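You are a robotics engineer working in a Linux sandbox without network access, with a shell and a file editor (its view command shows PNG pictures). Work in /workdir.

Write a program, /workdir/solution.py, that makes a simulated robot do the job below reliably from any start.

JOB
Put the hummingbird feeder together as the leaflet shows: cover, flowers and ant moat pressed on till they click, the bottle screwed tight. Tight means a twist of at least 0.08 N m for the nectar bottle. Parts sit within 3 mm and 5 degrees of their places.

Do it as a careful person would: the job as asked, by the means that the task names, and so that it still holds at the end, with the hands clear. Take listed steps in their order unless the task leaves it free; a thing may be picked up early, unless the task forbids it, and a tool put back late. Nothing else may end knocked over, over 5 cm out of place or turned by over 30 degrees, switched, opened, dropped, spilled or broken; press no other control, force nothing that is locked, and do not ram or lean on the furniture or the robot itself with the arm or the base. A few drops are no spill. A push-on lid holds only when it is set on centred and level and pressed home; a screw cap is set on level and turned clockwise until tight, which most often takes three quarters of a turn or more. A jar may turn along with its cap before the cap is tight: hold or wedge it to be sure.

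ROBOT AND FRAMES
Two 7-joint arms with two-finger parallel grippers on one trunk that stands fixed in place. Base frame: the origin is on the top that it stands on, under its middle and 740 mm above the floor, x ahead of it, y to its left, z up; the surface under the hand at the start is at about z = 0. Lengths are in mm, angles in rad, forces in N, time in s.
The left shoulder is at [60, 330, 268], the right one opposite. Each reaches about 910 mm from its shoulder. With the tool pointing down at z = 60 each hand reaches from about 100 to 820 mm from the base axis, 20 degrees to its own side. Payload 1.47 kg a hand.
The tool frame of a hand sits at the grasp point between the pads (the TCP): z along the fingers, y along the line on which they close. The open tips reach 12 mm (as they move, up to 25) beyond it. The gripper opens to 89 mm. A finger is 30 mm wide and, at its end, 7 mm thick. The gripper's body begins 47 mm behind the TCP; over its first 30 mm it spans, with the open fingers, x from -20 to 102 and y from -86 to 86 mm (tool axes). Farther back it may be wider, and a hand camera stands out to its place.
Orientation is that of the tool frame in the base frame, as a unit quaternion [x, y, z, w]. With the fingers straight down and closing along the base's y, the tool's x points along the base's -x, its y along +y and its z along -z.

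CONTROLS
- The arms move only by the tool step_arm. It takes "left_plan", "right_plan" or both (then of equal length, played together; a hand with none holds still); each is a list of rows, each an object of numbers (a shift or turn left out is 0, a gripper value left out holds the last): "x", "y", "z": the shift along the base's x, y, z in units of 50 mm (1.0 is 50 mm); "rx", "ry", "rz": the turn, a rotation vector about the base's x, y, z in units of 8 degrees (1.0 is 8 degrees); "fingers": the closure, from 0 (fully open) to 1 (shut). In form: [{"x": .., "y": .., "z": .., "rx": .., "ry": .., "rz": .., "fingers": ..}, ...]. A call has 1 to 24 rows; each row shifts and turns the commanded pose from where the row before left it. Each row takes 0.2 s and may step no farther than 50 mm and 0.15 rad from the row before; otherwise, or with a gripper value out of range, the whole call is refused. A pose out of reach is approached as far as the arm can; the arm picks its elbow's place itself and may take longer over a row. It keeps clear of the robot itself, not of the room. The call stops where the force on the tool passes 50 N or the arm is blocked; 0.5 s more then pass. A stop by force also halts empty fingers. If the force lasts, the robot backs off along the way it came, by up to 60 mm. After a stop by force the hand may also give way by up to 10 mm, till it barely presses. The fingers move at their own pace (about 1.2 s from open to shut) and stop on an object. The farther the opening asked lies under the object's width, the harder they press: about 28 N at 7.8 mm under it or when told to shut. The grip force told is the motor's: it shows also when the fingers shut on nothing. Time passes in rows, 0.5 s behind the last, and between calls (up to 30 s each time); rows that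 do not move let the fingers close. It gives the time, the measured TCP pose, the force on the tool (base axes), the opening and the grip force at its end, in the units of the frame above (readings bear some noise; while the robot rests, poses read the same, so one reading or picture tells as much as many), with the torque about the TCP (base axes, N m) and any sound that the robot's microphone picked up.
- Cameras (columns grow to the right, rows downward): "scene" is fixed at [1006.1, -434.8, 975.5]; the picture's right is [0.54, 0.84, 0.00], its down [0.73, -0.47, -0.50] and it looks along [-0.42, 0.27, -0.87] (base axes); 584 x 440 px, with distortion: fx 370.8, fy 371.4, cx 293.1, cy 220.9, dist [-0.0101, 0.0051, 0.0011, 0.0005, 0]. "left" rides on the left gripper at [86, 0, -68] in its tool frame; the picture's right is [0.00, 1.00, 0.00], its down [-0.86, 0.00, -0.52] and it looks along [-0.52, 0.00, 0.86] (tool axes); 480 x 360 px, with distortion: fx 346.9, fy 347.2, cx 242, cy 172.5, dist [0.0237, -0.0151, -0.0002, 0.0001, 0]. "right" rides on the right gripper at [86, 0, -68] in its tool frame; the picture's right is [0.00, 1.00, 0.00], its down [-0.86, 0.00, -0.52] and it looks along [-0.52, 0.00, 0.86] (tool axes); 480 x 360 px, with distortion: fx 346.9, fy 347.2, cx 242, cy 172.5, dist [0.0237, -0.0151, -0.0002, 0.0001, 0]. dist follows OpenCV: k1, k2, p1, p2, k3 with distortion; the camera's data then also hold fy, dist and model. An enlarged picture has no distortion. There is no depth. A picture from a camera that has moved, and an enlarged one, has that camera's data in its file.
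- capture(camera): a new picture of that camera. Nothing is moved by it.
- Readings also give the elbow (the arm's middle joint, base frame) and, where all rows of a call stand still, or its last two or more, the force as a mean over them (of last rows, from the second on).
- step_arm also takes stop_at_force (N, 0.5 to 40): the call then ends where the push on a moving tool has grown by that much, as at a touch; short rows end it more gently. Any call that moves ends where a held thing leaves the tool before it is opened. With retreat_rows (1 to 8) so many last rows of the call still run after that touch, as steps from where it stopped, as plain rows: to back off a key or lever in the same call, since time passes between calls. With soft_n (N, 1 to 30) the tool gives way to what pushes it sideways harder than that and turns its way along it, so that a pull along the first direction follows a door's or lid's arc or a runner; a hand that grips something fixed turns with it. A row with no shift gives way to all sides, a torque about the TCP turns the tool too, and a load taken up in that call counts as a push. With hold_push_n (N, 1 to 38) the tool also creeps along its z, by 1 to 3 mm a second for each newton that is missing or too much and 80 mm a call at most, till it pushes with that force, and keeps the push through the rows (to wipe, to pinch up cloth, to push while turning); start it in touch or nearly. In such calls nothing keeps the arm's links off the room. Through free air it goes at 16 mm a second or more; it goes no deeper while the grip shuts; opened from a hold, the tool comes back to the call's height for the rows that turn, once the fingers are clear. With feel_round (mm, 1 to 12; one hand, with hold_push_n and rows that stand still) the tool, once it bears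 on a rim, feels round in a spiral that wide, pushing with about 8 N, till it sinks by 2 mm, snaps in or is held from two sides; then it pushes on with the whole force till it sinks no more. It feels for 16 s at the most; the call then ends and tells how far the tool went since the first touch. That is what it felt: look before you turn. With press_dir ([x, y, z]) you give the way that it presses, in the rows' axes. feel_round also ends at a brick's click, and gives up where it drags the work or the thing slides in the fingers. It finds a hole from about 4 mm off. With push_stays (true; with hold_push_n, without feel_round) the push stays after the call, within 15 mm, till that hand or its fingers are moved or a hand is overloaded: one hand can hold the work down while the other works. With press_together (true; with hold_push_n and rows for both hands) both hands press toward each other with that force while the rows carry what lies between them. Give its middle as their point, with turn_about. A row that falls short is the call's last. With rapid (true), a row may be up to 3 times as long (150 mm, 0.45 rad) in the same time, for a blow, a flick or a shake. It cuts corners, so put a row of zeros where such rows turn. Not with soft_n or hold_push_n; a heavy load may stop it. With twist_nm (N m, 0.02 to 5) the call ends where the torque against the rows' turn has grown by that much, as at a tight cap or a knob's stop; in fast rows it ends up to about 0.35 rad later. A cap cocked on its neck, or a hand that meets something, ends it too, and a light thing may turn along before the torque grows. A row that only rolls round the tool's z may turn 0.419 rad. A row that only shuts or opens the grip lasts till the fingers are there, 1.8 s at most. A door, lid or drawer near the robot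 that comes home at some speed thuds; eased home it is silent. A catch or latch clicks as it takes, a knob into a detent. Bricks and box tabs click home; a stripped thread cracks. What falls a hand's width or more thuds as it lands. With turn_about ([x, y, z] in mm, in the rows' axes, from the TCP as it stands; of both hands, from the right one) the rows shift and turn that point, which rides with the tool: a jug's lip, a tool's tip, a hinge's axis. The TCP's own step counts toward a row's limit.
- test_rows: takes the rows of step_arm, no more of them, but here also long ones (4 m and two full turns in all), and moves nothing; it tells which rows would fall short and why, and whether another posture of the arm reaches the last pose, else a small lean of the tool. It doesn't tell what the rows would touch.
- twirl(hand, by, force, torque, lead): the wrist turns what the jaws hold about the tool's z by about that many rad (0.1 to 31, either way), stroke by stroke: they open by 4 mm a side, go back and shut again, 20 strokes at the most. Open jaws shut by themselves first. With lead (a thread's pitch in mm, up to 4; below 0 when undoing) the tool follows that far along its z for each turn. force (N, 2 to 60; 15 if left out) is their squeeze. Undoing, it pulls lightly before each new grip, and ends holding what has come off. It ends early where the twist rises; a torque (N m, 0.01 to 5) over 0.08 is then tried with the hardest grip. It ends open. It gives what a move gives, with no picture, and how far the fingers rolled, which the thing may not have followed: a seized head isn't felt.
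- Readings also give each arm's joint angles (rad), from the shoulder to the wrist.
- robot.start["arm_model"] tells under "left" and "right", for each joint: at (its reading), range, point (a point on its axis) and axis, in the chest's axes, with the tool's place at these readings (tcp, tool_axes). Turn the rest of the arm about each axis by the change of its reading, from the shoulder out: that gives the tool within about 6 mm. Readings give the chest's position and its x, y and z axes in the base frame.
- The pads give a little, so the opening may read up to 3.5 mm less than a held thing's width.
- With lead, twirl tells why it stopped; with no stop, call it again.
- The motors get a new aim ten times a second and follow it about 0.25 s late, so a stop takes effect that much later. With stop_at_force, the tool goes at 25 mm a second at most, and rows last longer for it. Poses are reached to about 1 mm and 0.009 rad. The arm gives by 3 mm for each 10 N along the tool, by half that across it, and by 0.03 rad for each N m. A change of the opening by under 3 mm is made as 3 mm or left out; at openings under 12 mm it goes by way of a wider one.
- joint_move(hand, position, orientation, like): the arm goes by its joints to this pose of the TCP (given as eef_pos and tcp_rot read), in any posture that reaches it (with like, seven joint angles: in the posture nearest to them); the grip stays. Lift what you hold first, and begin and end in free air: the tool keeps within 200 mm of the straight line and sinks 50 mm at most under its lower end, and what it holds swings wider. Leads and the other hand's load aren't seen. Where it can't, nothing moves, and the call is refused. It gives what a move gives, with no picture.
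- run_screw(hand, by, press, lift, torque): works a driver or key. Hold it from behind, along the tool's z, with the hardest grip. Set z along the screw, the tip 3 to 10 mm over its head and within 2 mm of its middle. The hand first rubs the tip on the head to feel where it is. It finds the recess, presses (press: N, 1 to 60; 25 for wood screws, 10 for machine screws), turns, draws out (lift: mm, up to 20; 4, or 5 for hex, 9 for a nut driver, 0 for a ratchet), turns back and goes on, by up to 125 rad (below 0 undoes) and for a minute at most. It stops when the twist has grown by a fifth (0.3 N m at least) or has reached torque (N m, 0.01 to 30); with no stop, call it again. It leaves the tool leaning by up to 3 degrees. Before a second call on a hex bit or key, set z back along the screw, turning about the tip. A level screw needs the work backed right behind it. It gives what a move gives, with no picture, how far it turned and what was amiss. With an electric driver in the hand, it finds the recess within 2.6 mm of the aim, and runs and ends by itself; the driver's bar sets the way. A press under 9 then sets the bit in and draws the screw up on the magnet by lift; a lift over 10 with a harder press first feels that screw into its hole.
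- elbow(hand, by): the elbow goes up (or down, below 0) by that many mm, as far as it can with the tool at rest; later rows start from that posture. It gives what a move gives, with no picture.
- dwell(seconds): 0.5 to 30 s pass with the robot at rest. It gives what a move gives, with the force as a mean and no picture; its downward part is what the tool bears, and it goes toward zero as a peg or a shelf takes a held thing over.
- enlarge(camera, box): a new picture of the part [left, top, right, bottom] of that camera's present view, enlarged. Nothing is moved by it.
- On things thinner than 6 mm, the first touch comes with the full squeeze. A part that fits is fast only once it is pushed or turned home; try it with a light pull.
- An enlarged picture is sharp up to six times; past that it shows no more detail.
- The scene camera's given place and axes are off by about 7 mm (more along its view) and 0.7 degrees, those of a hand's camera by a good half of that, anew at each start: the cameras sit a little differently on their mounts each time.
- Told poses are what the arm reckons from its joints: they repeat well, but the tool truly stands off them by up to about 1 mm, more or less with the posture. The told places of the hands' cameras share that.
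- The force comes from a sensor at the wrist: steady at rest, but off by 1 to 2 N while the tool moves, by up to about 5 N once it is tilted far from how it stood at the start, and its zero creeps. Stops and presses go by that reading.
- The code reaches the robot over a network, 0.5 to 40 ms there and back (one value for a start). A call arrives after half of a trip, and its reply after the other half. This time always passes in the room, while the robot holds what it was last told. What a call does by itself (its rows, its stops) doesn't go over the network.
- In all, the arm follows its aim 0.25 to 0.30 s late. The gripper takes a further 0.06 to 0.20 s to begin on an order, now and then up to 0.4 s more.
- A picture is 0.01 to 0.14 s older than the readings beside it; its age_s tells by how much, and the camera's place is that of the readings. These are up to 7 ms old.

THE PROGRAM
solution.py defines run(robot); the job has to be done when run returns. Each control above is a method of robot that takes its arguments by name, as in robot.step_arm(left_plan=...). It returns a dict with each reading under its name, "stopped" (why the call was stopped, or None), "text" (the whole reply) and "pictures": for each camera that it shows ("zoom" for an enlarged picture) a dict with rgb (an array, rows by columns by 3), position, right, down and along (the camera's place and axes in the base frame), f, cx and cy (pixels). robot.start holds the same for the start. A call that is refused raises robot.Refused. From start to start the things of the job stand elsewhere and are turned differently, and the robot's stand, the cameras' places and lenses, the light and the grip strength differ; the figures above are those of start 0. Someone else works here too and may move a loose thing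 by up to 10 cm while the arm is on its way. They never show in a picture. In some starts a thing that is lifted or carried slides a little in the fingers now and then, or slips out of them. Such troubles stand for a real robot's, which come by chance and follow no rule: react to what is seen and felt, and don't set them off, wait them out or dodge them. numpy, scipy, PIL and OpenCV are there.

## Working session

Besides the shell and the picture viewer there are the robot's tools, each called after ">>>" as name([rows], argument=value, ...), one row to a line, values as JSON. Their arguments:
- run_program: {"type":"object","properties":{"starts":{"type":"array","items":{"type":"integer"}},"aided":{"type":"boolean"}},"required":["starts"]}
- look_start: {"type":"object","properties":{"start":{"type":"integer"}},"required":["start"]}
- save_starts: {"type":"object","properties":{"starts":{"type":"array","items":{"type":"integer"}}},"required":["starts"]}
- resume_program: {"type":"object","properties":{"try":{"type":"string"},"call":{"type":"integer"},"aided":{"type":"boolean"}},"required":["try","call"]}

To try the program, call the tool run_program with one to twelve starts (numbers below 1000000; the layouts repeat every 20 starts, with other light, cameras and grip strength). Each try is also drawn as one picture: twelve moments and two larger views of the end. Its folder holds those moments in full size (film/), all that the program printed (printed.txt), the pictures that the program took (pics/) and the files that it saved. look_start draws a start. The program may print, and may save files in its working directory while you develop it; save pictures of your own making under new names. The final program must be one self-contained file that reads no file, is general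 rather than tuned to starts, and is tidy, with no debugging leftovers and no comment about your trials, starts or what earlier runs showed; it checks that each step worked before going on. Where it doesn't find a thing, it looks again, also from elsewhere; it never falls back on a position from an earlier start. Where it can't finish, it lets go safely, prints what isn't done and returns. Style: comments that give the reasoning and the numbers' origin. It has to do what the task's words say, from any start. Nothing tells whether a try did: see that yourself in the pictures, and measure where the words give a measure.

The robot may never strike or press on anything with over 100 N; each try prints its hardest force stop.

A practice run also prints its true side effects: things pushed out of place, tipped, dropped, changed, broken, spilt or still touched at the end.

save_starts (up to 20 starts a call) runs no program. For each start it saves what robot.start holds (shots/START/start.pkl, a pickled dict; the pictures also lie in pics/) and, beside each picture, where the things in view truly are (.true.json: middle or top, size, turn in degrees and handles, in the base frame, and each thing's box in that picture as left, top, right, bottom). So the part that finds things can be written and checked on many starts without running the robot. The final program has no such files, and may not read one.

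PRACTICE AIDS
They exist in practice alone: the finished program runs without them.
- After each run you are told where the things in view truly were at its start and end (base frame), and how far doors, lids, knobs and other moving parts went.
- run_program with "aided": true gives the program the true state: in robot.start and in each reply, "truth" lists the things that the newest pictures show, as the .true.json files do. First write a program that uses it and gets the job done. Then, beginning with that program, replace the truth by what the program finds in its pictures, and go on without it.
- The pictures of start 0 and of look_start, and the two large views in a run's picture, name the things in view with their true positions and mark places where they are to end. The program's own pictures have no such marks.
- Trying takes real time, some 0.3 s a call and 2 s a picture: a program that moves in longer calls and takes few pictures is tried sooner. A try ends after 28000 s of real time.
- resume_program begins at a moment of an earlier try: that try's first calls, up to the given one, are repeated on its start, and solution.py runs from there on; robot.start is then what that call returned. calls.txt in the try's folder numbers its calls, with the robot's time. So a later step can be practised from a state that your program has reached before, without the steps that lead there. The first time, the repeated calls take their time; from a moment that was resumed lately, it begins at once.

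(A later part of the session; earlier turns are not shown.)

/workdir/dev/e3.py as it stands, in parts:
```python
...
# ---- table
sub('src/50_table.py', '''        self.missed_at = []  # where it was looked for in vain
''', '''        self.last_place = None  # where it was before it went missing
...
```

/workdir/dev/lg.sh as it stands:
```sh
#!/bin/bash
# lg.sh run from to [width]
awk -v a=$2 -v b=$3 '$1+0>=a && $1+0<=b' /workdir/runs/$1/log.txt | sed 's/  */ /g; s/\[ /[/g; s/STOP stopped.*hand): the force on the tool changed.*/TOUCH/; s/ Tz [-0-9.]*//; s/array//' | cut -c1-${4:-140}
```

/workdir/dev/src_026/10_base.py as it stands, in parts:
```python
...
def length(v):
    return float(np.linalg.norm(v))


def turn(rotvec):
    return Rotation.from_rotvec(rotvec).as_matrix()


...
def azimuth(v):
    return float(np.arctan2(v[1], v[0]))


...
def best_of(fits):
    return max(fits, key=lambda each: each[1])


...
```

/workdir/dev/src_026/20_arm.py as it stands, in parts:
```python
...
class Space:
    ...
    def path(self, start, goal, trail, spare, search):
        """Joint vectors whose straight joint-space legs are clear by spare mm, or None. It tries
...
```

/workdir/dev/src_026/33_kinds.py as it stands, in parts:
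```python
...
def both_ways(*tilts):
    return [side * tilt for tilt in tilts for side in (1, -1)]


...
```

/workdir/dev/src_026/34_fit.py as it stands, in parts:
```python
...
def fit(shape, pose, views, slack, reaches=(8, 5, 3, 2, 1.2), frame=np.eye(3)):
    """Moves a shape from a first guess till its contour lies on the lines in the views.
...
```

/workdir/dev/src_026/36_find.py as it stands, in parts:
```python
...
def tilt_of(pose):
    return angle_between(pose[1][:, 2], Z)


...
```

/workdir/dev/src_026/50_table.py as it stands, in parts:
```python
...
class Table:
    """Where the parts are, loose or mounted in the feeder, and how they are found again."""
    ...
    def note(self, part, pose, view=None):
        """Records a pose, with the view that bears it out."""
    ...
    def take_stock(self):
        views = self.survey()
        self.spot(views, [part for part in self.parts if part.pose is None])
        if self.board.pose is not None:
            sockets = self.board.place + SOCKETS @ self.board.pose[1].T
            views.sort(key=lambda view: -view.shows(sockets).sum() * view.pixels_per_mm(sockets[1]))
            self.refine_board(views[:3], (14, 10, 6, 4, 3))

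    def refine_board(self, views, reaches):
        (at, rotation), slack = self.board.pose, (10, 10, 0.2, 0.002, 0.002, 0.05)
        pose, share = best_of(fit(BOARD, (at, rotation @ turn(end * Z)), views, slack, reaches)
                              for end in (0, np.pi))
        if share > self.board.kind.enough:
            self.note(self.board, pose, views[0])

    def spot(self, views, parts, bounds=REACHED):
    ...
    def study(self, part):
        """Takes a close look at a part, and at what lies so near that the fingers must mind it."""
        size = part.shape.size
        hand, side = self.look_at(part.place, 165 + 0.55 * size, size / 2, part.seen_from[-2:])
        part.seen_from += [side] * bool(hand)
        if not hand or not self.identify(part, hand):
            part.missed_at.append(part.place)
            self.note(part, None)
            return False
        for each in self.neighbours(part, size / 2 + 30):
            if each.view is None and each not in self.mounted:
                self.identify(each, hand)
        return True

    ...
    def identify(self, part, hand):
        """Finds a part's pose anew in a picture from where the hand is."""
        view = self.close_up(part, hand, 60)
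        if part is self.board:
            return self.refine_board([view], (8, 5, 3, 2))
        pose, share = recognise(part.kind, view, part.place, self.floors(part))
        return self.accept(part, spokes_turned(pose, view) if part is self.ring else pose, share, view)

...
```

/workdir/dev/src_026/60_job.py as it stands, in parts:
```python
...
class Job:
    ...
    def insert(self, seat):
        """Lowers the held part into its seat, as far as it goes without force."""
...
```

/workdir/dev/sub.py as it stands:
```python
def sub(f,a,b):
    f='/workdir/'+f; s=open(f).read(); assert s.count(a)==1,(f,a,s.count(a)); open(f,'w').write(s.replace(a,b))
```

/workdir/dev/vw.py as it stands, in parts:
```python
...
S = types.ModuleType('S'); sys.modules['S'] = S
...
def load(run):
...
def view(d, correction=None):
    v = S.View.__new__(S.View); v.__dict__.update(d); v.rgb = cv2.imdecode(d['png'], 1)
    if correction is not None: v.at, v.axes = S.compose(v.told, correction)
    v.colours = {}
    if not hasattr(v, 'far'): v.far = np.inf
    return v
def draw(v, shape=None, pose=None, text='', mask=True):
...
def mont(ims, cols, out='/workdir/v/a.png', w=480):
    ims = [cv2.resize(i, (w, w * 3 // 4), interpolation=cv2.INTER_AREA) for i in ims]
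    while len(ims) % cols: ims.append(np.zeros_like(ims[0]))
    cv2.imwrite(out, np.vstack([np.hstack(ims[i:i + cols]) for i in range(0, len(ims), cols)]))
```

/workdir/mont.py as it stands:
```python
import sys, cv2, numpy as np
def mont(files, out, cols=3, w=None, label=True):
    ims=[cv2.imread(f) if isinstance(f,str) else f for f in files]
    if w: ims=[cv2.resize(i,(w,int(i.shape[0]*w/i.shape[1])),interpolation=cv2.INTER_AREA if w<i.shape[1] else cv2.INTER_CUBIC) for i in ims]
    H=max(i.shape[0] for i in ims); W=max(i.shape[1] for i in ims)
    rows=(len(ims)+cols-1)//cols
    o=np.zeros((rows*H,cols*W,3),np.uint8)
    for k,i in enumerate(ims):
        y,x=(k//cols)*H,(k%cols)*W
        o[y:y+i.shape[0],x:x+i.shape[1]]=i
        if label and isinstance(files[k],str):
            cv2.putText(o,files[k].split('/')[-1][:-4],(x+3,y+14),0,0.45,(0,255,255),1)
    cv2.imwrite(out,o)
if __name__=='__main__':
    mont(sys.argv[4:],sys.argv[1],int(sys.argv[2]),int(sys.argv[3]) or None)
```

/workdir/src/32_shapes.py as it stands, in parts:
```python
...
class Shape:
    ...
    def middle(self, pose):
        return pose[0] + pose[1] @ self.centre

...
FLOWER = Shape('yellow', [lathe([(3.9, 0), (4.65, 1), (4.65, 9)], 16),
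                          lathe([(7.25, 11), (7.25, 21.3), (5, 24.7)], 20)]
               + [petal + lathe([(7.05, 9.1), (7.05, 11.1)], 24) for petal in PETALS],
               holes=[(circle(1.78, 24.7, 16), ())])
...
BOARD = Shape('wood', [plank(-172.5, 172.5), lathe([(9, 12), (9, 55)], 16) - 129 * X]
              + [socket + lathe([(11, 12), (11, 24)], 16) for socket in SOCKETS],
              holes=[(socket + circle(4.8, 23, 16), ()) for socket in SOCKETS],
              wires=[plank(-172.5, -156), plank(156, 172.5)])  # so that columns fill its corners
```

View /workdir/v/a.png

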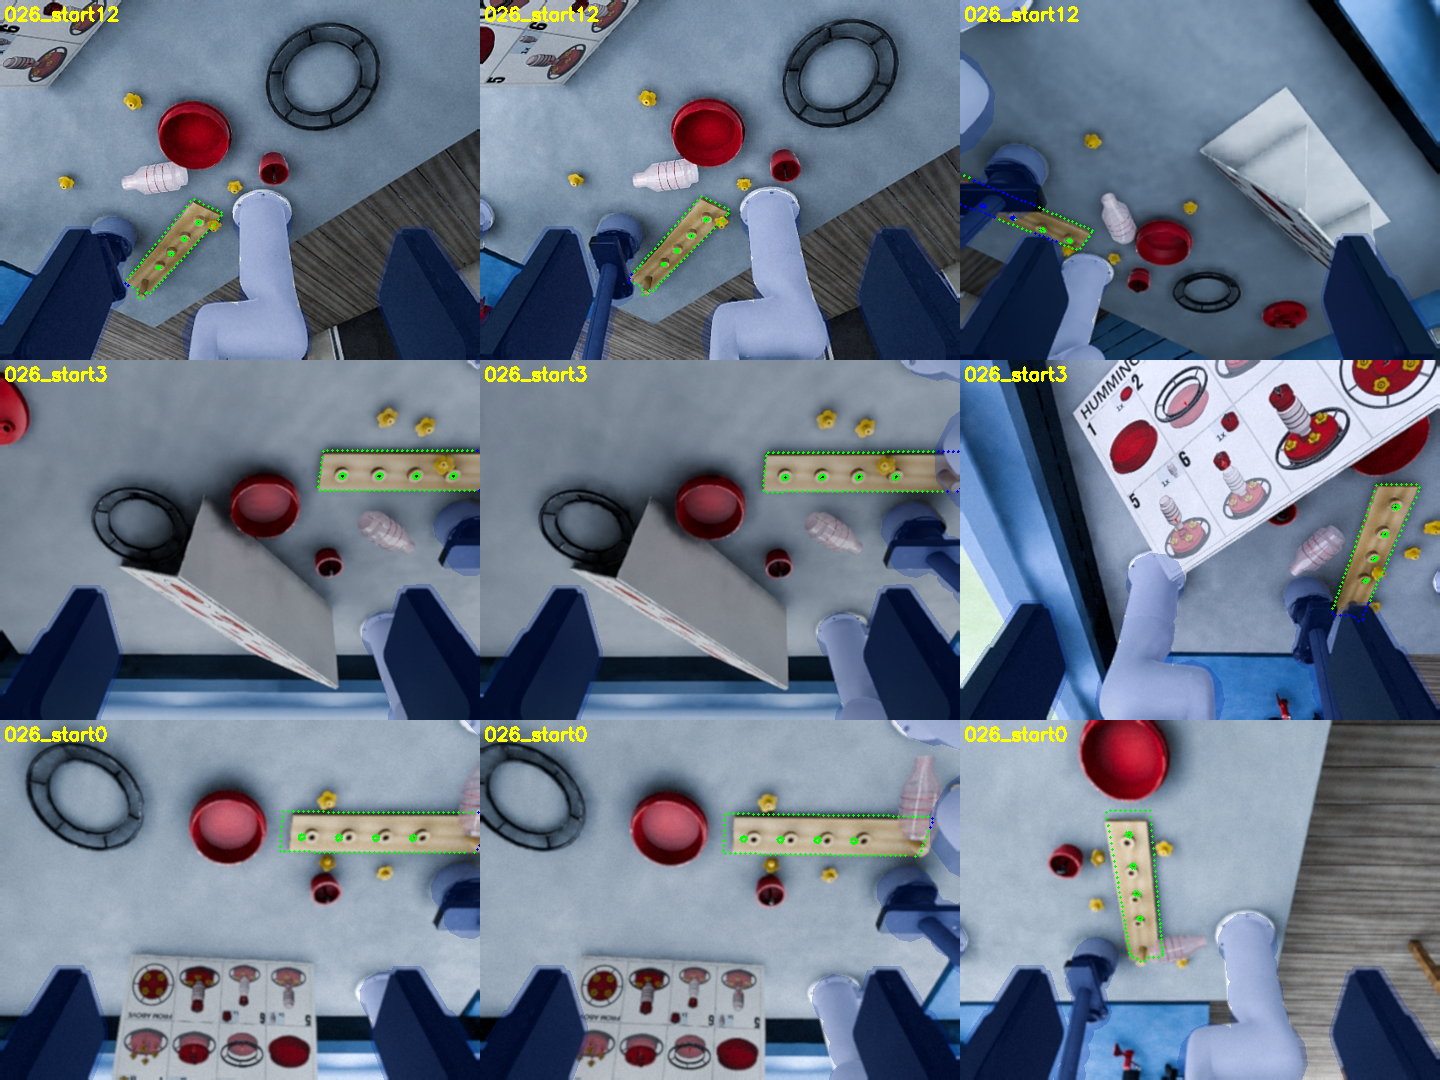

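```bash
cd /workdir && cat > /tmp/e.py <<'E'
import sys; sys.path.insert(0,'dev')
from sub import sub
sub('src/50_table.py','''            self.refine_board(views[:3], (14, 10, 6, 4, 3))

    def refine_board(self, views, reaches):
        (at, rotation), slack = self.board.pose, (10, 10, 0.2, 0.002, 0.002, 0.05)
        pose, share = best_of(fit(BOARD, (at, rotation @ turn(end * Z)), views, slack, reaches)
                              for end in (0, np.pi))
        if share > self.board.kind.enough:
            self.note(self.board, pose, views[0])
''','''            self.refine_board(views[:3])

    def refine_board(self, views):
        """Its long edges fit as well end for end or slid along, so those are tried too."""
        (at, rotation), found = self.board.pose, []
        for end, slide in product((0, np.pi), [0] + both_ways(10, 20, 32)):
            pose, share = fit(BOARD, (at + slide * rotation[:, 0], rotation @ turn(end * Z)), views,
                              (10, 10, 0.2, 0.002, 0.002, 0.05), (12, 8, 5, 3, 2))
            found.append((pose, share - 0.01 * end - length(pose[0] - at) / 1000))
        pose, share = best_of(found)
        if share > self.board.kind.enough:
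            self.note(self.board, pose, views[0])
''')
sub('src/50_table.py','''            return self.refine_board([view], (8, 5, 3, 2))''','''            return self.refine_board([view])''')
sub('src/50_table.py','''            if each.view is None and each not in self.mounted:
                self.identify(each, hand)''','''            if each is self.board or (each.view is None and each not in self.mounted):
                self.identify(each, hand)''')
E
python3 /tmp/e.py; cd dev; cat > b2.py <<'E'
from vw import *
import re,time,types
ims=[]
for run,vid,c,yaw in [('026_start0',None,(162,-110),0),('017_start11',None,(742,110),0),('026_start12',53,(-60,-114),-36),('026_start12',53,(-50,-122),144),('026_start12',63,(-50,-122),144)]:
    V,F=load(run)
    if vid is None:
        t=float(re.findall(r'(\S+) BOARD',open(f'/workdir/runs/{run}/log.txt').read())[1]); vid=max(i for i in V if V[i]['t']<=t+.01)
    v=view(V[vid]); T=S.Table(types.SimpleNamespace(obstacles={},free=[])); T.board.pose=np.r_[c,0.],S.turn(np.radians(yaw)*S.Z)
    t0=time.time(); T.refine_board([v]); p=T.board.pose
    print(run,vid,p[0],np.degrees(S.azimuth(p[1][:,0])),S.fit(S.BOARD,p,[v],(1,1,.2,.002,.002,.01),(2,))[1],[t['centre'] for d in V.values() for t in d['truth'] if 'board' in t['name']][:1],time.time()-t0)
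    ims.append(draw(v,S.BOARD,p,run))
mont(ims,3)
E
python3 b2.py; grep -B12 -A1 PRINT ../runs/026_start0/log.txt | sed 's/  */ /g' | cut -c1-170
```

```text
026_start0 37 [ 152.15 -108.41   -0.02] -0.3214710426551082 1.0 [[153.0, -109.0, 28.0]] 0.25284767150878906
017_start11 47 [748.84 111.34  -0.02] -179.6690598379904 0.9711117744445801 [[748.0, 110.0, 28.0]] 0.26599955558776855
026_start12 53 [ -67.41 -116.67   -0.02] -34.861630817305965 0.8852890178721439 [[-65.0, -116.0, 28.0]] 0.2532076835632324
026_start12 53 [ -67.51 -116.62   -0.02] -34.86469977039999 0.8742368964738744 [[-65.0, -116.0, 28.0]] 0.2684483528137207
026_start12 63 [ -66.53 -117.25   -0.01] -34.72597987013378 0.9395763438235047 [[-65.0, -116.0, 28.0]] 0.25510478019714355
170.7 #157 line<shift<press r [500.4 -43.3 86.2] tilt 14 F [ 0.3 -0.9 2.5] Tz 0.01 w 14.0 q7 0.15 
171.8 #158 fingers<release<click_in r [500.3 -43. 85.3] tilt 14 F [ 0.1 0. -0.5] Tz 0.01 w 24.8 q7 0.15 
172.8 #159 line<release<click_in r [512.6 -38.9 139.9] tilt 14 F [-0.1 -0.3 -0.6] Tz 0.0 w 24.8 q7 0.15 
174.8 #160 leg<reach<aim r [260.3 -45.5 100.8] tilt 1 F [ 0.1 -0.1 -0.2] Tz 0.01 w 24.8 q7 -0.10 
174.8 SEE identify flower v49 [255.6 -50.8 11. ] tilt 123.8 low 0.0 share 0.86 err [0.6 0.2 0. ] tilt 124 
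174.8 SEE identify moat v50 [254.4 2.1 27.6] tilt 0.0 low -0.4 share 0.97 err [ 1.4 0.1 -0.4] tilt 0 
174.8 PLAN flower None cpu 0.4
174.8 PLAN flower ('right', 'grip 14', array([340., 45., 0.]), 0.9, False) cpu 0.7
177.9 #163 fingers<pick<move r [261.2 -45. 100.9] tilt 1 F [ 0.1 -0.2 0. ] Tz 0.01 w 40.9 q7 -0.10 
179.5 #164 leg<reach<pick r [246.6 -7.8 74.6] tilt 36 F [ 0.1 -0.2 0. ] Tz 0.01 w 40.9 q7 -0.34 
180.3 #166 line<pick<move r [248.3 -14. 67.4] tilt 36 F [-0.1 -0.5 0. ] Tz 0.04 w 40.9 q7 -0.35 
181.4 #167 feel<pick<move r [249.5 -16.1 64.3] tilt 36 F [-0.2 -0.3 1.1] Tz 0.04 w 40.9 q7 -0.35 STOP stopped in row 1 (right hand): the force on the tool changed by as m
181.4 PRINT the flowers: the fingers met something on their way to the flower
184.7 #168 feel<recover<persist r [240.4 24. 120.5] tilt 36 F [-0.2 -0.5 0. ] Tz 0.04 w 40.9 q7 -0.37 
--
251.3 #210 feel<put_down<move l [344.7 34.9 36.6] tilt 15 F [-0.1 -0.2 0.3] Tz -0.01 w 27.6 q7 0.50 
252.4 #211 fingers<release<put_down l [344.7 34.9 36.5] tilt 15 F [-0.2 -0.2 0.1] Tz -0.01 w 40.2 q7 0.50 
253.3 #212 line<release<put_down l [353.3 46.4 89.4] tilt 15 F [ 0.3 0. -0.4] Tz -0.02 w 40.2 q7 0.43 
256.2 #213 leg<reach<aim l [334.5 30.1 100.6] tilt 1 F [ 0.2 -0.1 0.2] Tz -0.01 w 40.2 q7 2.34 
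256.2 SEE identify flower v61 [342.1 29.3 11.1] tilt 123.8 low 0.1 share 0.89 err [0.1 0.3 0.1] tilt 124 
256.2 PLAN flower None cpu 0.4
256.2 PLAN flower ('left', 'grip 14', array([310., 90., 0.]), 0.9, False) cpu 0.7
258.7 #215 fingers<pick<move l [334.8 30.3 100.7] tilt 1 F [0.1 0.1 0.3] Tz -0.02 w 40.2 q7 2.34 
262.1 #216 leg<reach<pick l [305.3 52.5 75.7] tilt 36 F [-0.3 -0.2 0.7] Tz 0.03 w 40.2 q7 0.68 
262.1 SEE confirm flower v62 [339.8 30.5 11.5] tilt 123.7 low -0.2 share 0.88 err [-2.2 1.5 0.5] tilt 124 
264.7 #218 line<pick<move l [319.2 66.8 65.3] tilt 39 F [-0.8 0.2 0.3] Tz 0.05 w 40.2 q7 1.19 
267.3 #219 feel<pick<move l [333.5 43.4 33.5] tilt 39 F [-0.3 0.3 2.1] Tz 0.02 w 40.2 q7 1.19 STOP stopped in row 2 (left hand): the force on the tool changed by as much 
267.3 PRINT the flowers: the fingers met something on their way to the flower
270.6 #220 feel<recover<persist l [310.2 81.7 86.8] tilt 39 F [-0.7 -0.1 -0.1] Tz 0.06 w 40.2 q7 1.21 
--
297.1 #233 feel<put_down<move l [332.7 90. 27.5] tilt 72 F [ 0.2 -0.7 -1.4] Tz -0.14 w 27.6 q7 2.85 STOP stopped in row 2 (left hand): the force on the tool changed by as
298.2 #234 fingers<release<put_down l [332.7 90. 27.4] tilt 72 F [ 0.2 -0.7 -1.3] Tz -0.14 w 40.2 q7 2.85 
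299.1 #235 line<release<put_down l [385.1 89.8 44.4] tilt 72 F [ 0.5 -0.9 -1.3] Tz -0.17 w 40.2 q7 2.80 
302.2 #236 leg<reach<aim l [309.3 84.4 142.3] tilt 1 F [0.2 0.1 0.2] Tz -0.02 w 40.2 q7 0.83 
303.0 #237 leg<reach<aim l [309.3 84.6 101.6] tilt 1 F [0.2 0. 0.3] Tz 0.0 w 40.2 q7 0.83 
303.0 SEE identify flower v66 [315.8 83.3 12.4] tilt 138.4 low -0.1 share 0.71 err [-0.2 0.3 0.4] tilt 42 
303.0 PLAN flower None cpu 0.4
303.0 PLAN flower ('right', 'grip 19', array([385., 75., 0.]), None, False) cpu 2.5
309.2 #239 leg<reach<park l [248.4 421.4 558.4] tilt 0 F [-0.1 0. 0.5] Tz 0.0 w 40.2 q7 0.43 
309.9 #240 fingers<pick<move r [ 249.2 -421. 558.2] tilt 0 F [-0.2 -0.3 0.2] Tz 0.0 w 40.9 q7 -0.43 
313.4 #241 leg<reach<pick r [299.5 93.8 88.1] tilt 15 F [0.1 0.1 0.3] Tz 0.01 w 40.9 q7 2.02 
313.4 SEE confirm flower v67 [319.8 83.9 12.6] tilt 138.6 low 0.0 share 0.41 err [3.8 0.9 0.6] tilt 42 LOW
313.4 PRINT the flowers: the flower is no longer as it was
317.2 #243 leg<reach<aim r [316. 89.5 101. ] tilt 1 F [-0.4 -0.5 0.2] Tz 0.01 w 40.9 q7 -0.55 
--
441.6 #335 line<shift<press l [467.5 -59. 192.6] tilt 0 F [-0.9 1.5 4.3] Tz -0.01 w 54.9 q7 0.03 
442.3 #336 line<shift<press l [467. -58.5 192.5] tilt 0 F [-0.5 -0.2 7.6] Tz -0.01 w 54.9 q7 0.03 
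443.0 #337 line<shift<press l [467.2 -59. 192.4] tilt 0 F [-2.8 2.6 12.9] Tz -0.01 w 54.9 q7 0.03 
443.8 #338 line<shift<press l [466.7 -58.6 192.3] tilt 1 F [ 0.6 0.5 15.3] Tz -0.02 w 54.9 q7 0.03 
444.5 #339 line<shift<press l [467.4 -58.9 192.4] tilt 1 F [-1.8 1.3 19.7] Tz -0.03 w 54.9 q7 0.03 
445.2 #340 line<shift<press l [467.3 -58.9 192.2] tilt 1 F [-1.2 1.1 21.6] Tz -0.03 w 54.9 q7 0.03 
445.9 #341 line<shift<press l [467.1 -58.9 191.2] tilt 1 F [-0.7 0.9 24.4] Tz -0.05 w 54.2 q7 0.03 
446.6 #342 line<shift<press l [466.3 -58.3 185.3] tilt 1 F [ 1.2 -0.8 20.4] Tz -0.1 w 53.5 q7 0.04 heard: snap
447.4 #343 line<shift<press l [466.5 -58.4 185.8] tilt 0 F [ 0.5 -0.3 1.2] Tz -0.03 w 53.5 q7 0.03 
448.5 #344 fingers<release<click_in l [466.5 -58.3 185.4] tilt 0 F [0.2 0.2 0. ] Tz -0.02 w 69.6 q7 0.03 
449.4 #345 line<release<click_in l [466. -57.3 240.8] tilt 0 F [0.5 0.1 0. ] Tz -0.02 w 69.6 q7 0.03 
451.6 #346 leg<reach<park l [248.8 421.8 558.2] tilt 0 F [ 0.3 0.2 -0.3] Tz -0.01 w 69.6 q7 0.44 
451.6 PRINT The feeder is assembled.
451.6 END cpu 53 MB 268
```

View /workdir/v/a.png

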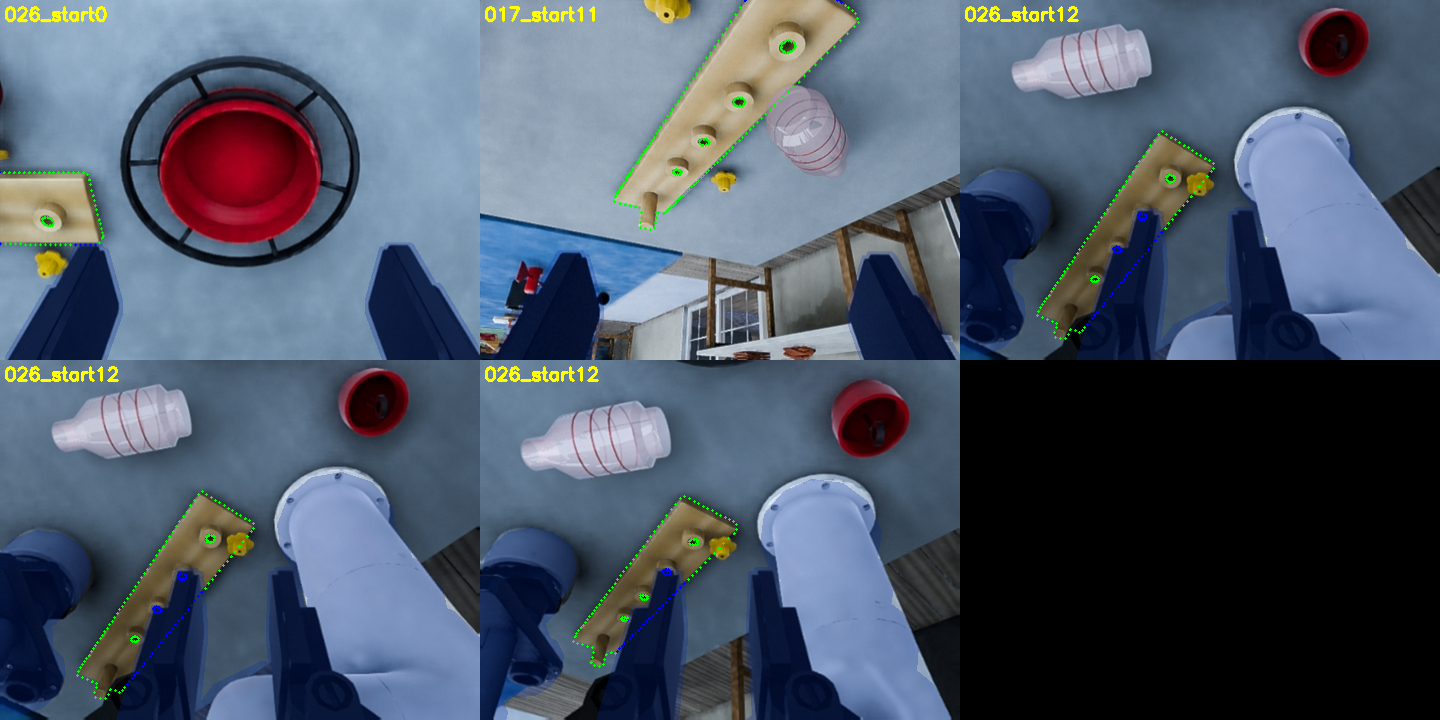

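```bash
cd /workdir; ls runs/026_start0/ov | grep -E "^0(49|5[0-9]|6[0-9]|70)" | tr '\n' ' '; python3 mont.py v/a.png 3 480 runs/026_start0/ov/0{49,61,62,63,66,67,68,69,64}_*flower.jpg; dev/lg.sh 026_start0 181 330 150 | grep -E "SEE|PLAN|HAND|PRINT"
```

```text
049_identify_flower.jpg 050_identify_moat.jpg 052_identify_flower.jpg 053_identify_bottle.jpg 054_confirm_flower.jpg 055_hand_flower.jpg 056_hand_flower.jpg 057_track_cover.jpg 058_identify_flower.jpg 059_confirm_flower.jpg 060_hand_flower.jpg 061_identify_flower.jpg 062_confirm_flower.jpg 063_identify_flower.jpg 064_confirm_flower.jpg 065_hand_flower.jpg 066_identify_flower.jpg 067_confirm_flower.jpg 068_identify_flower.jpg 069_confirm_flower.jpg 070_hand_flower.jpg 181.4 PRINT the flowers: the fingers met something on their way to the flower
194.7 SEE identify flower v52 [-26.4 -192.2 12.3] tilt 0.0 low -0.1 share 1.00 err [-0.4 0.8 -0.7] tilt 0 
194.7 SEE identify bottle v53 [42.7 -188.1 30.3] tilt 78.5 low -0.1 share 0.93 err [-0.3 -0.1 1.3] tilt 78 
194.7 PLAN flower ('left', 'grip 1', ([442.7, -21. , 45. ]), 0.0, True) cpu 0.4
208.3 SEE confirm flower v54 [-26.5 -193. 12.4] tilt 0.0 low 0.1 share 1.00 err [-0.5 0. -0.6] tilt 0 
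213.9 HAND flower v55 d [-0.4 0. 0.1] [0. -0.1 -0.2] share 0.88 err [-0.4 0.1 0.3] tilt 0 
228.0 HAND flower v56 d [-0.4 0. 0.1] [0. 0.1 -0.2] share 0.85 err [-0.3 -0.1 -0.4] tilt 1 
228.0 SEE track cover v57 [460.4 -60.7 44.9] tilt 0.1 low 29.8 share 1.00 err [0.4 0.3 -0.1] tilt 0 
237.9 SEE identify flower v58 [254.7 -50.9 11.5] tilt 123.5 low -0.4 share 0.90 err [-0.3 0.1 0.5] tilt 124 
237.9 PLAN flower None cpu 0.4
237.9 PLAN flower ('left', 'grip 19', ([340., 30., 0.]), None, False) cpu 1.5
242.7 SEE confirm flower v59 [255.5 -50.9 11.7] tilt 123.5 low -0.2 share 1.00 err [0.5 0.1 0.7] tilt 124 
248.1 HAND flower v60 d [-0.1 -0.1 1. ] [0. -0. -0.1] share 0.99 err [0.6 0.9 -0.5] tilt 124 
256.2 SEE identify flower v61 [342.1 29.3 11.1] tilt 123.8 low 0.1 share 0.89 err [0.1 0.3 0.1] tilt 124 
256.2 PLAN flower None cpu 0.4
256.2 PLAN flower ('left', 'grip 14', ([310., 90., 0.]), 0.9, False) cpu 0.7
262.1 SEE confirm flower v62 [339.8 30.5 11.5] tilt 123.7 low -0.2 share 0.88 err [-2.2 1.5 0.5] tilt 124 
267.3 PRINT the flowers: the fingers met something on their way to the flower
274.1 SEE identify flower v63 [341.5 29.7 11.3] tilt 124.4 low -0.3 share 0.84 err [-0.5 0.7 0.3] tilt 124 
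274.1 PLAN flower None cpu 0.4
274.1 PLAN flower ('left', 'grip 18', ([310., 90., 0.]), 0.9, False) cpu 2.1
281.0 SEE confirm flower v64 [341.8 30. 11.7] tilt 124.4 low 0.1 share 0.98 err [-0.2 1. 0.7] tilt 124 
286.4 HAND flower v65 d [-0.1 -0. 0.3] [0. 0. -0.2] share 0.88 err [-0.7 0.2 0.1] tilt 124 
303.0 SEE identify flower v66 [315.8 83.3 12.4] tilt 138.4 low -0.1 share 0.71 err [-0.2 0.3 0.4] tilt 42 
303.0 PLAN flower None cpu 0.4
303.0 PLAN flower ('right', 'grip 19', ([385., 75., 0.]), None, False) cpu 2.5
313.4 SEE confirm flower v67 [319.8 83.9 12.6] tilt 138.6 low 0.0 share 0.41 err [3.8 0.9 0.6] tilt 42 LOW
313.4 PRINT the flowers: the flower is no longer as it was
317.2 SEE identify flower v68 [316.1 83.3 11.8] tilt 41.3 low -0.0 share 0.84 err [0.1 0.3 -0.2] tilt 42 
317.2 PLAN flower ('right', 'grip 1', ([421. , -77.6, 45. ]), 0.0, True) cpu 0.1
322.0 SEE confirm flower v69 [317.5 82.9 12.3] tilt 42.5 low -0.2 share 0.90 err [1.5 -0.1 0.3] tilt 42 
328.3 HAND flower v70 d [-0.7 0.1 -0. ] [0. -0.4 -0.7] share 0.87 err [2.3 0.1 1.1] tilt 41 
```

View /workdir/v/a.png

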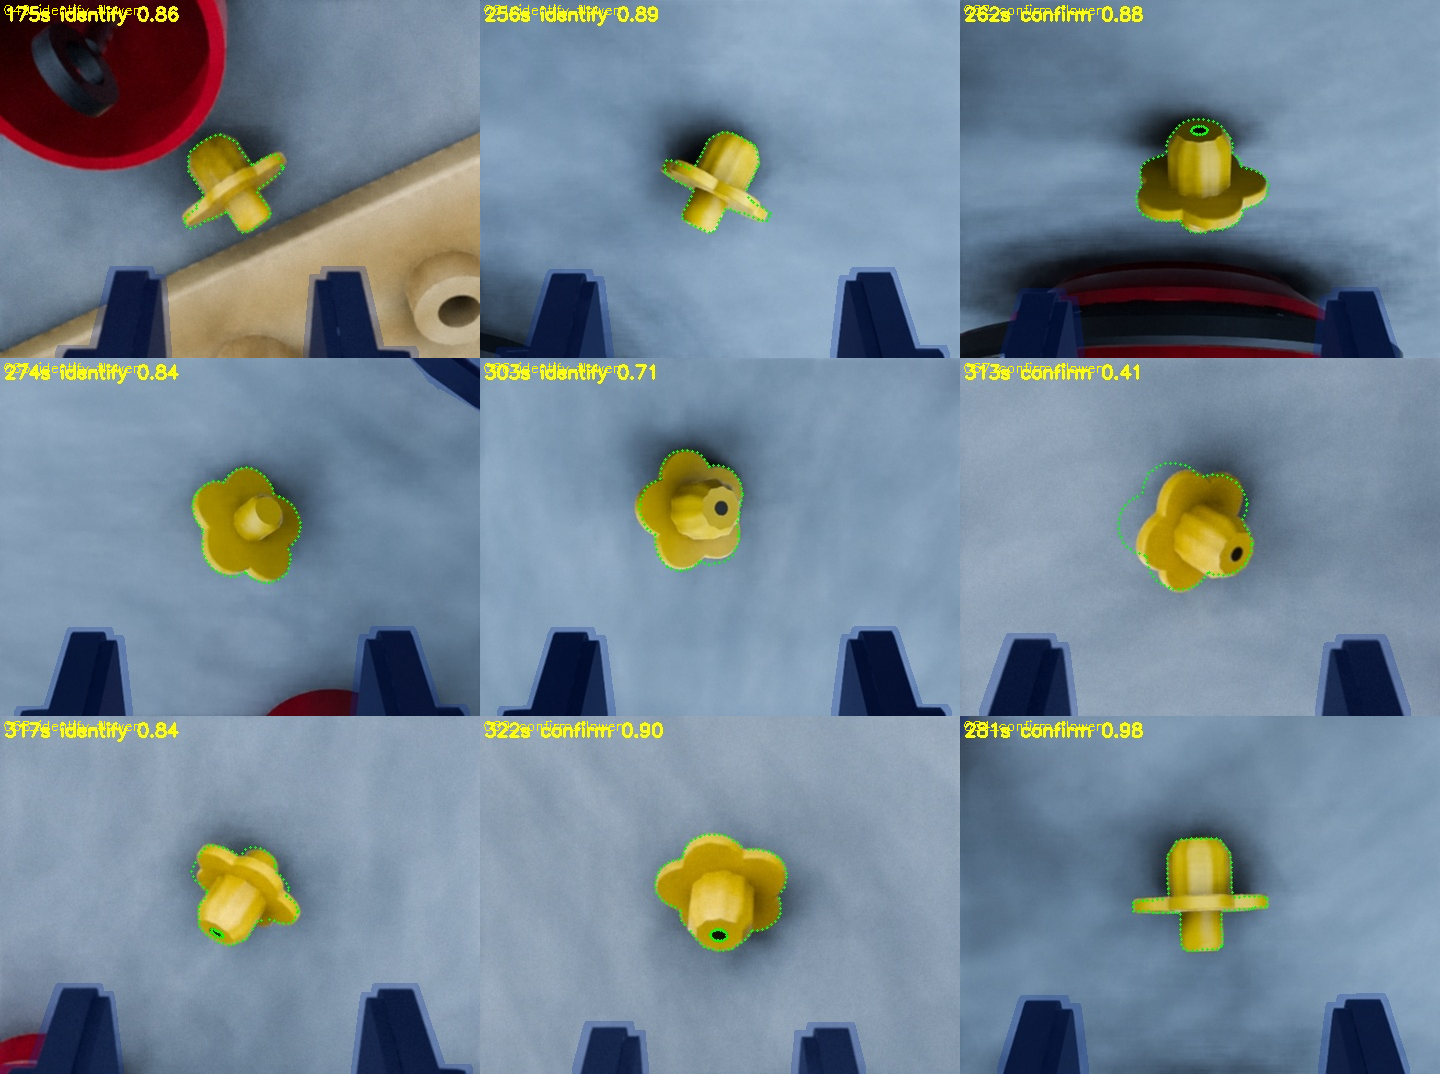

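```bash
cd /workdir/dev && cat > f1.py <<'E'
from vw import *
V,F=load('026_start0')
for f in F:
    if f['id'] in (49,58,59,61,62,63,64,66,67,68,69) and 'guess' not in f['name']:
        R=f['pose'][1]; up=R[2]  # world z in flower frame
        print(f['id'],f['text'],'tilt %.1f'%np.degrees(S.tilt_of(f['pose'])),'heading %.1f'%np.degrees(S.azimuth(R[:,2])),'roll %.1f'%np.degrees(np.arctan2(up[1],up[0])),S.FLOWER.middle(f['pose']))
E
python3 f1.py; cat h1.py | head -40
```

```text
49 175s identify 0.86 tilt 123.8 heading 101.7 roll 0.0 [255.65 -50.79  11.03]
58 238s identify 0.90 tilt 123.5 heading 102.2 roll -18.5 [254.73 -50.89  11.45]
59 243s confirm 1.00 tilt 123.5 heading 101.3 roll -18.4 [255.53 -50.91  11.67]
61 256s identify 0.89 tilt 123.8 heading 147.2 roll -0.0 [342.11  29.34  11.15]
62 262s confirm 0.88 tilt 123.7 heading 147.2 roll -16.4 [339.76  30.49  11.54]
63 274s identify 0.84 tilt 124.4 heading 144.4 roll -15.8 [341.53  29.73  11.31]
64 281s confirm 0.98 tilt 124.4 heading 146.8 roll -15.8 [341.82  30.01  11.68]
66 303s identify 0.71 tilt 138.4 heading 144.9 roll 1.0 [315.81  83.28  12.44]
67 313s confirm 0.41 tilt 138.6 heading 131.6 roll -1.5 [319.84  83.88  12.58]
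68 317s identify 0.84 tilt 41.3 heading -133.4 roll -0.0 [316.1   83.32  11.84]
69 322s confirm 0.90 tilt 42.5 heading -138.4 roll -17.2 [317.46  82.94  12.34]
"""re-runs recognise on all logged identify/confirm close-ups; prints those that are off"""
from vw import *
import sys,re,time,collections,multiprocessing
def board_pose(run):
    l=[x for x in open(f'/workdir/runs/{run}/log.txt') if 'BOARD' in x][0]
    m=re.search(r'BOARD \[([^\]]*)\] (-?\d+)',l); c=np.array(m.group(1).split(),float)
    return c*(1,1,0), S.turn(np.radians(float(m.group(2)))*S.Z)
def one(run):
    V,F=load(run); C=pickle.load(open(f'/workdir/runs/{run}/calib.pkl','rb')); B=board_pose(run); out=[]; rng=np.random.default_rng(0); seen=collections.Counter()
    for f in F:
        w,name=f['name'].split('_')
        if w not in sys.argv[1].split(',') or name not in sys.argv[2].split(','): continue
        d=V[f['id']]; v=view(d,C[d['hand']]); kind=S.KINDS[name]
        T=[t for t in d['truth'] if name in t['name'] and t['foot_top_z'][0]<25]
        if not T: continue
        t=min(T,key=lambda t:S.length(t['centre']-kind.shape.middle(f['pose']))); c=np.array(t['centre'])
        if S.length(v.project(c)-v.size/2)>130: continue
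        key=(name,tuple(c//8),tuple(v.at//40)); seen[key]+=1
        if seen[key]>1: continue
        v.far=v.depth(c); v.hide(S.BOARD,B,before=c)
        def floors(p):
            if name=='ring' and t['foot_top_z'][0]>15: return [18.4]
            ins=(S.vec(172.5,35)-np.abs(((p-B[0])@B[1])[:2])).min()
            return [12.]*(ins>-10).item()+[0.]*(ins<10).item()
        near=c+np.r_[rng.uniform(-8,8,2),0]; t0=time.process_time()
        pose,share=S.recognise(kind,v,near,floors)
        e=kind.shape.middle(pose)-c; tilt=np.degrees(S.tilt_of(pose))
        bad=S.length(e[:2])>3 or abs(e[2])>3 or abs(tilt-t['tilt'])>6 or share<kind.enough+0.1
        out.append((run,f['id'],w,name,e,tilt,t['tilt'],share,bad,time.process_time()-t0,draw(v,kind.shape,pose,'%s %d %.2f'%(run[-2:],f['id'],share)) if bad else None))
    return out
if __name__=='__main__':
    R=sum(multiprocessing.Pool(2).map(one,sys.argv[3:],1),[])
    for r in R:
        if r[8]: print(*r[:5],'tilt %.0f/%d share %.2f'%r[5:8])
    for n in sorted({r[3] for r in R}):
        g=[r for r in R if r[3]==n]; ok=[r for r in g if not r[8]]
        print(n,len(g),'bad',len(g)-len(ok),'rms',np.sqrt(np.mean([r[4]**2 for r in ok],0)),'share',np.percentile([r[7] for r in ok],(5,25,50)),'cpu %.2f'%np.mean([r[9] for r in g]))
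    ims=[r[10] for r in R if r[8]][:20]
    if ims: mont(ims,4 if len(ims)<13 else 5,w=380)
```

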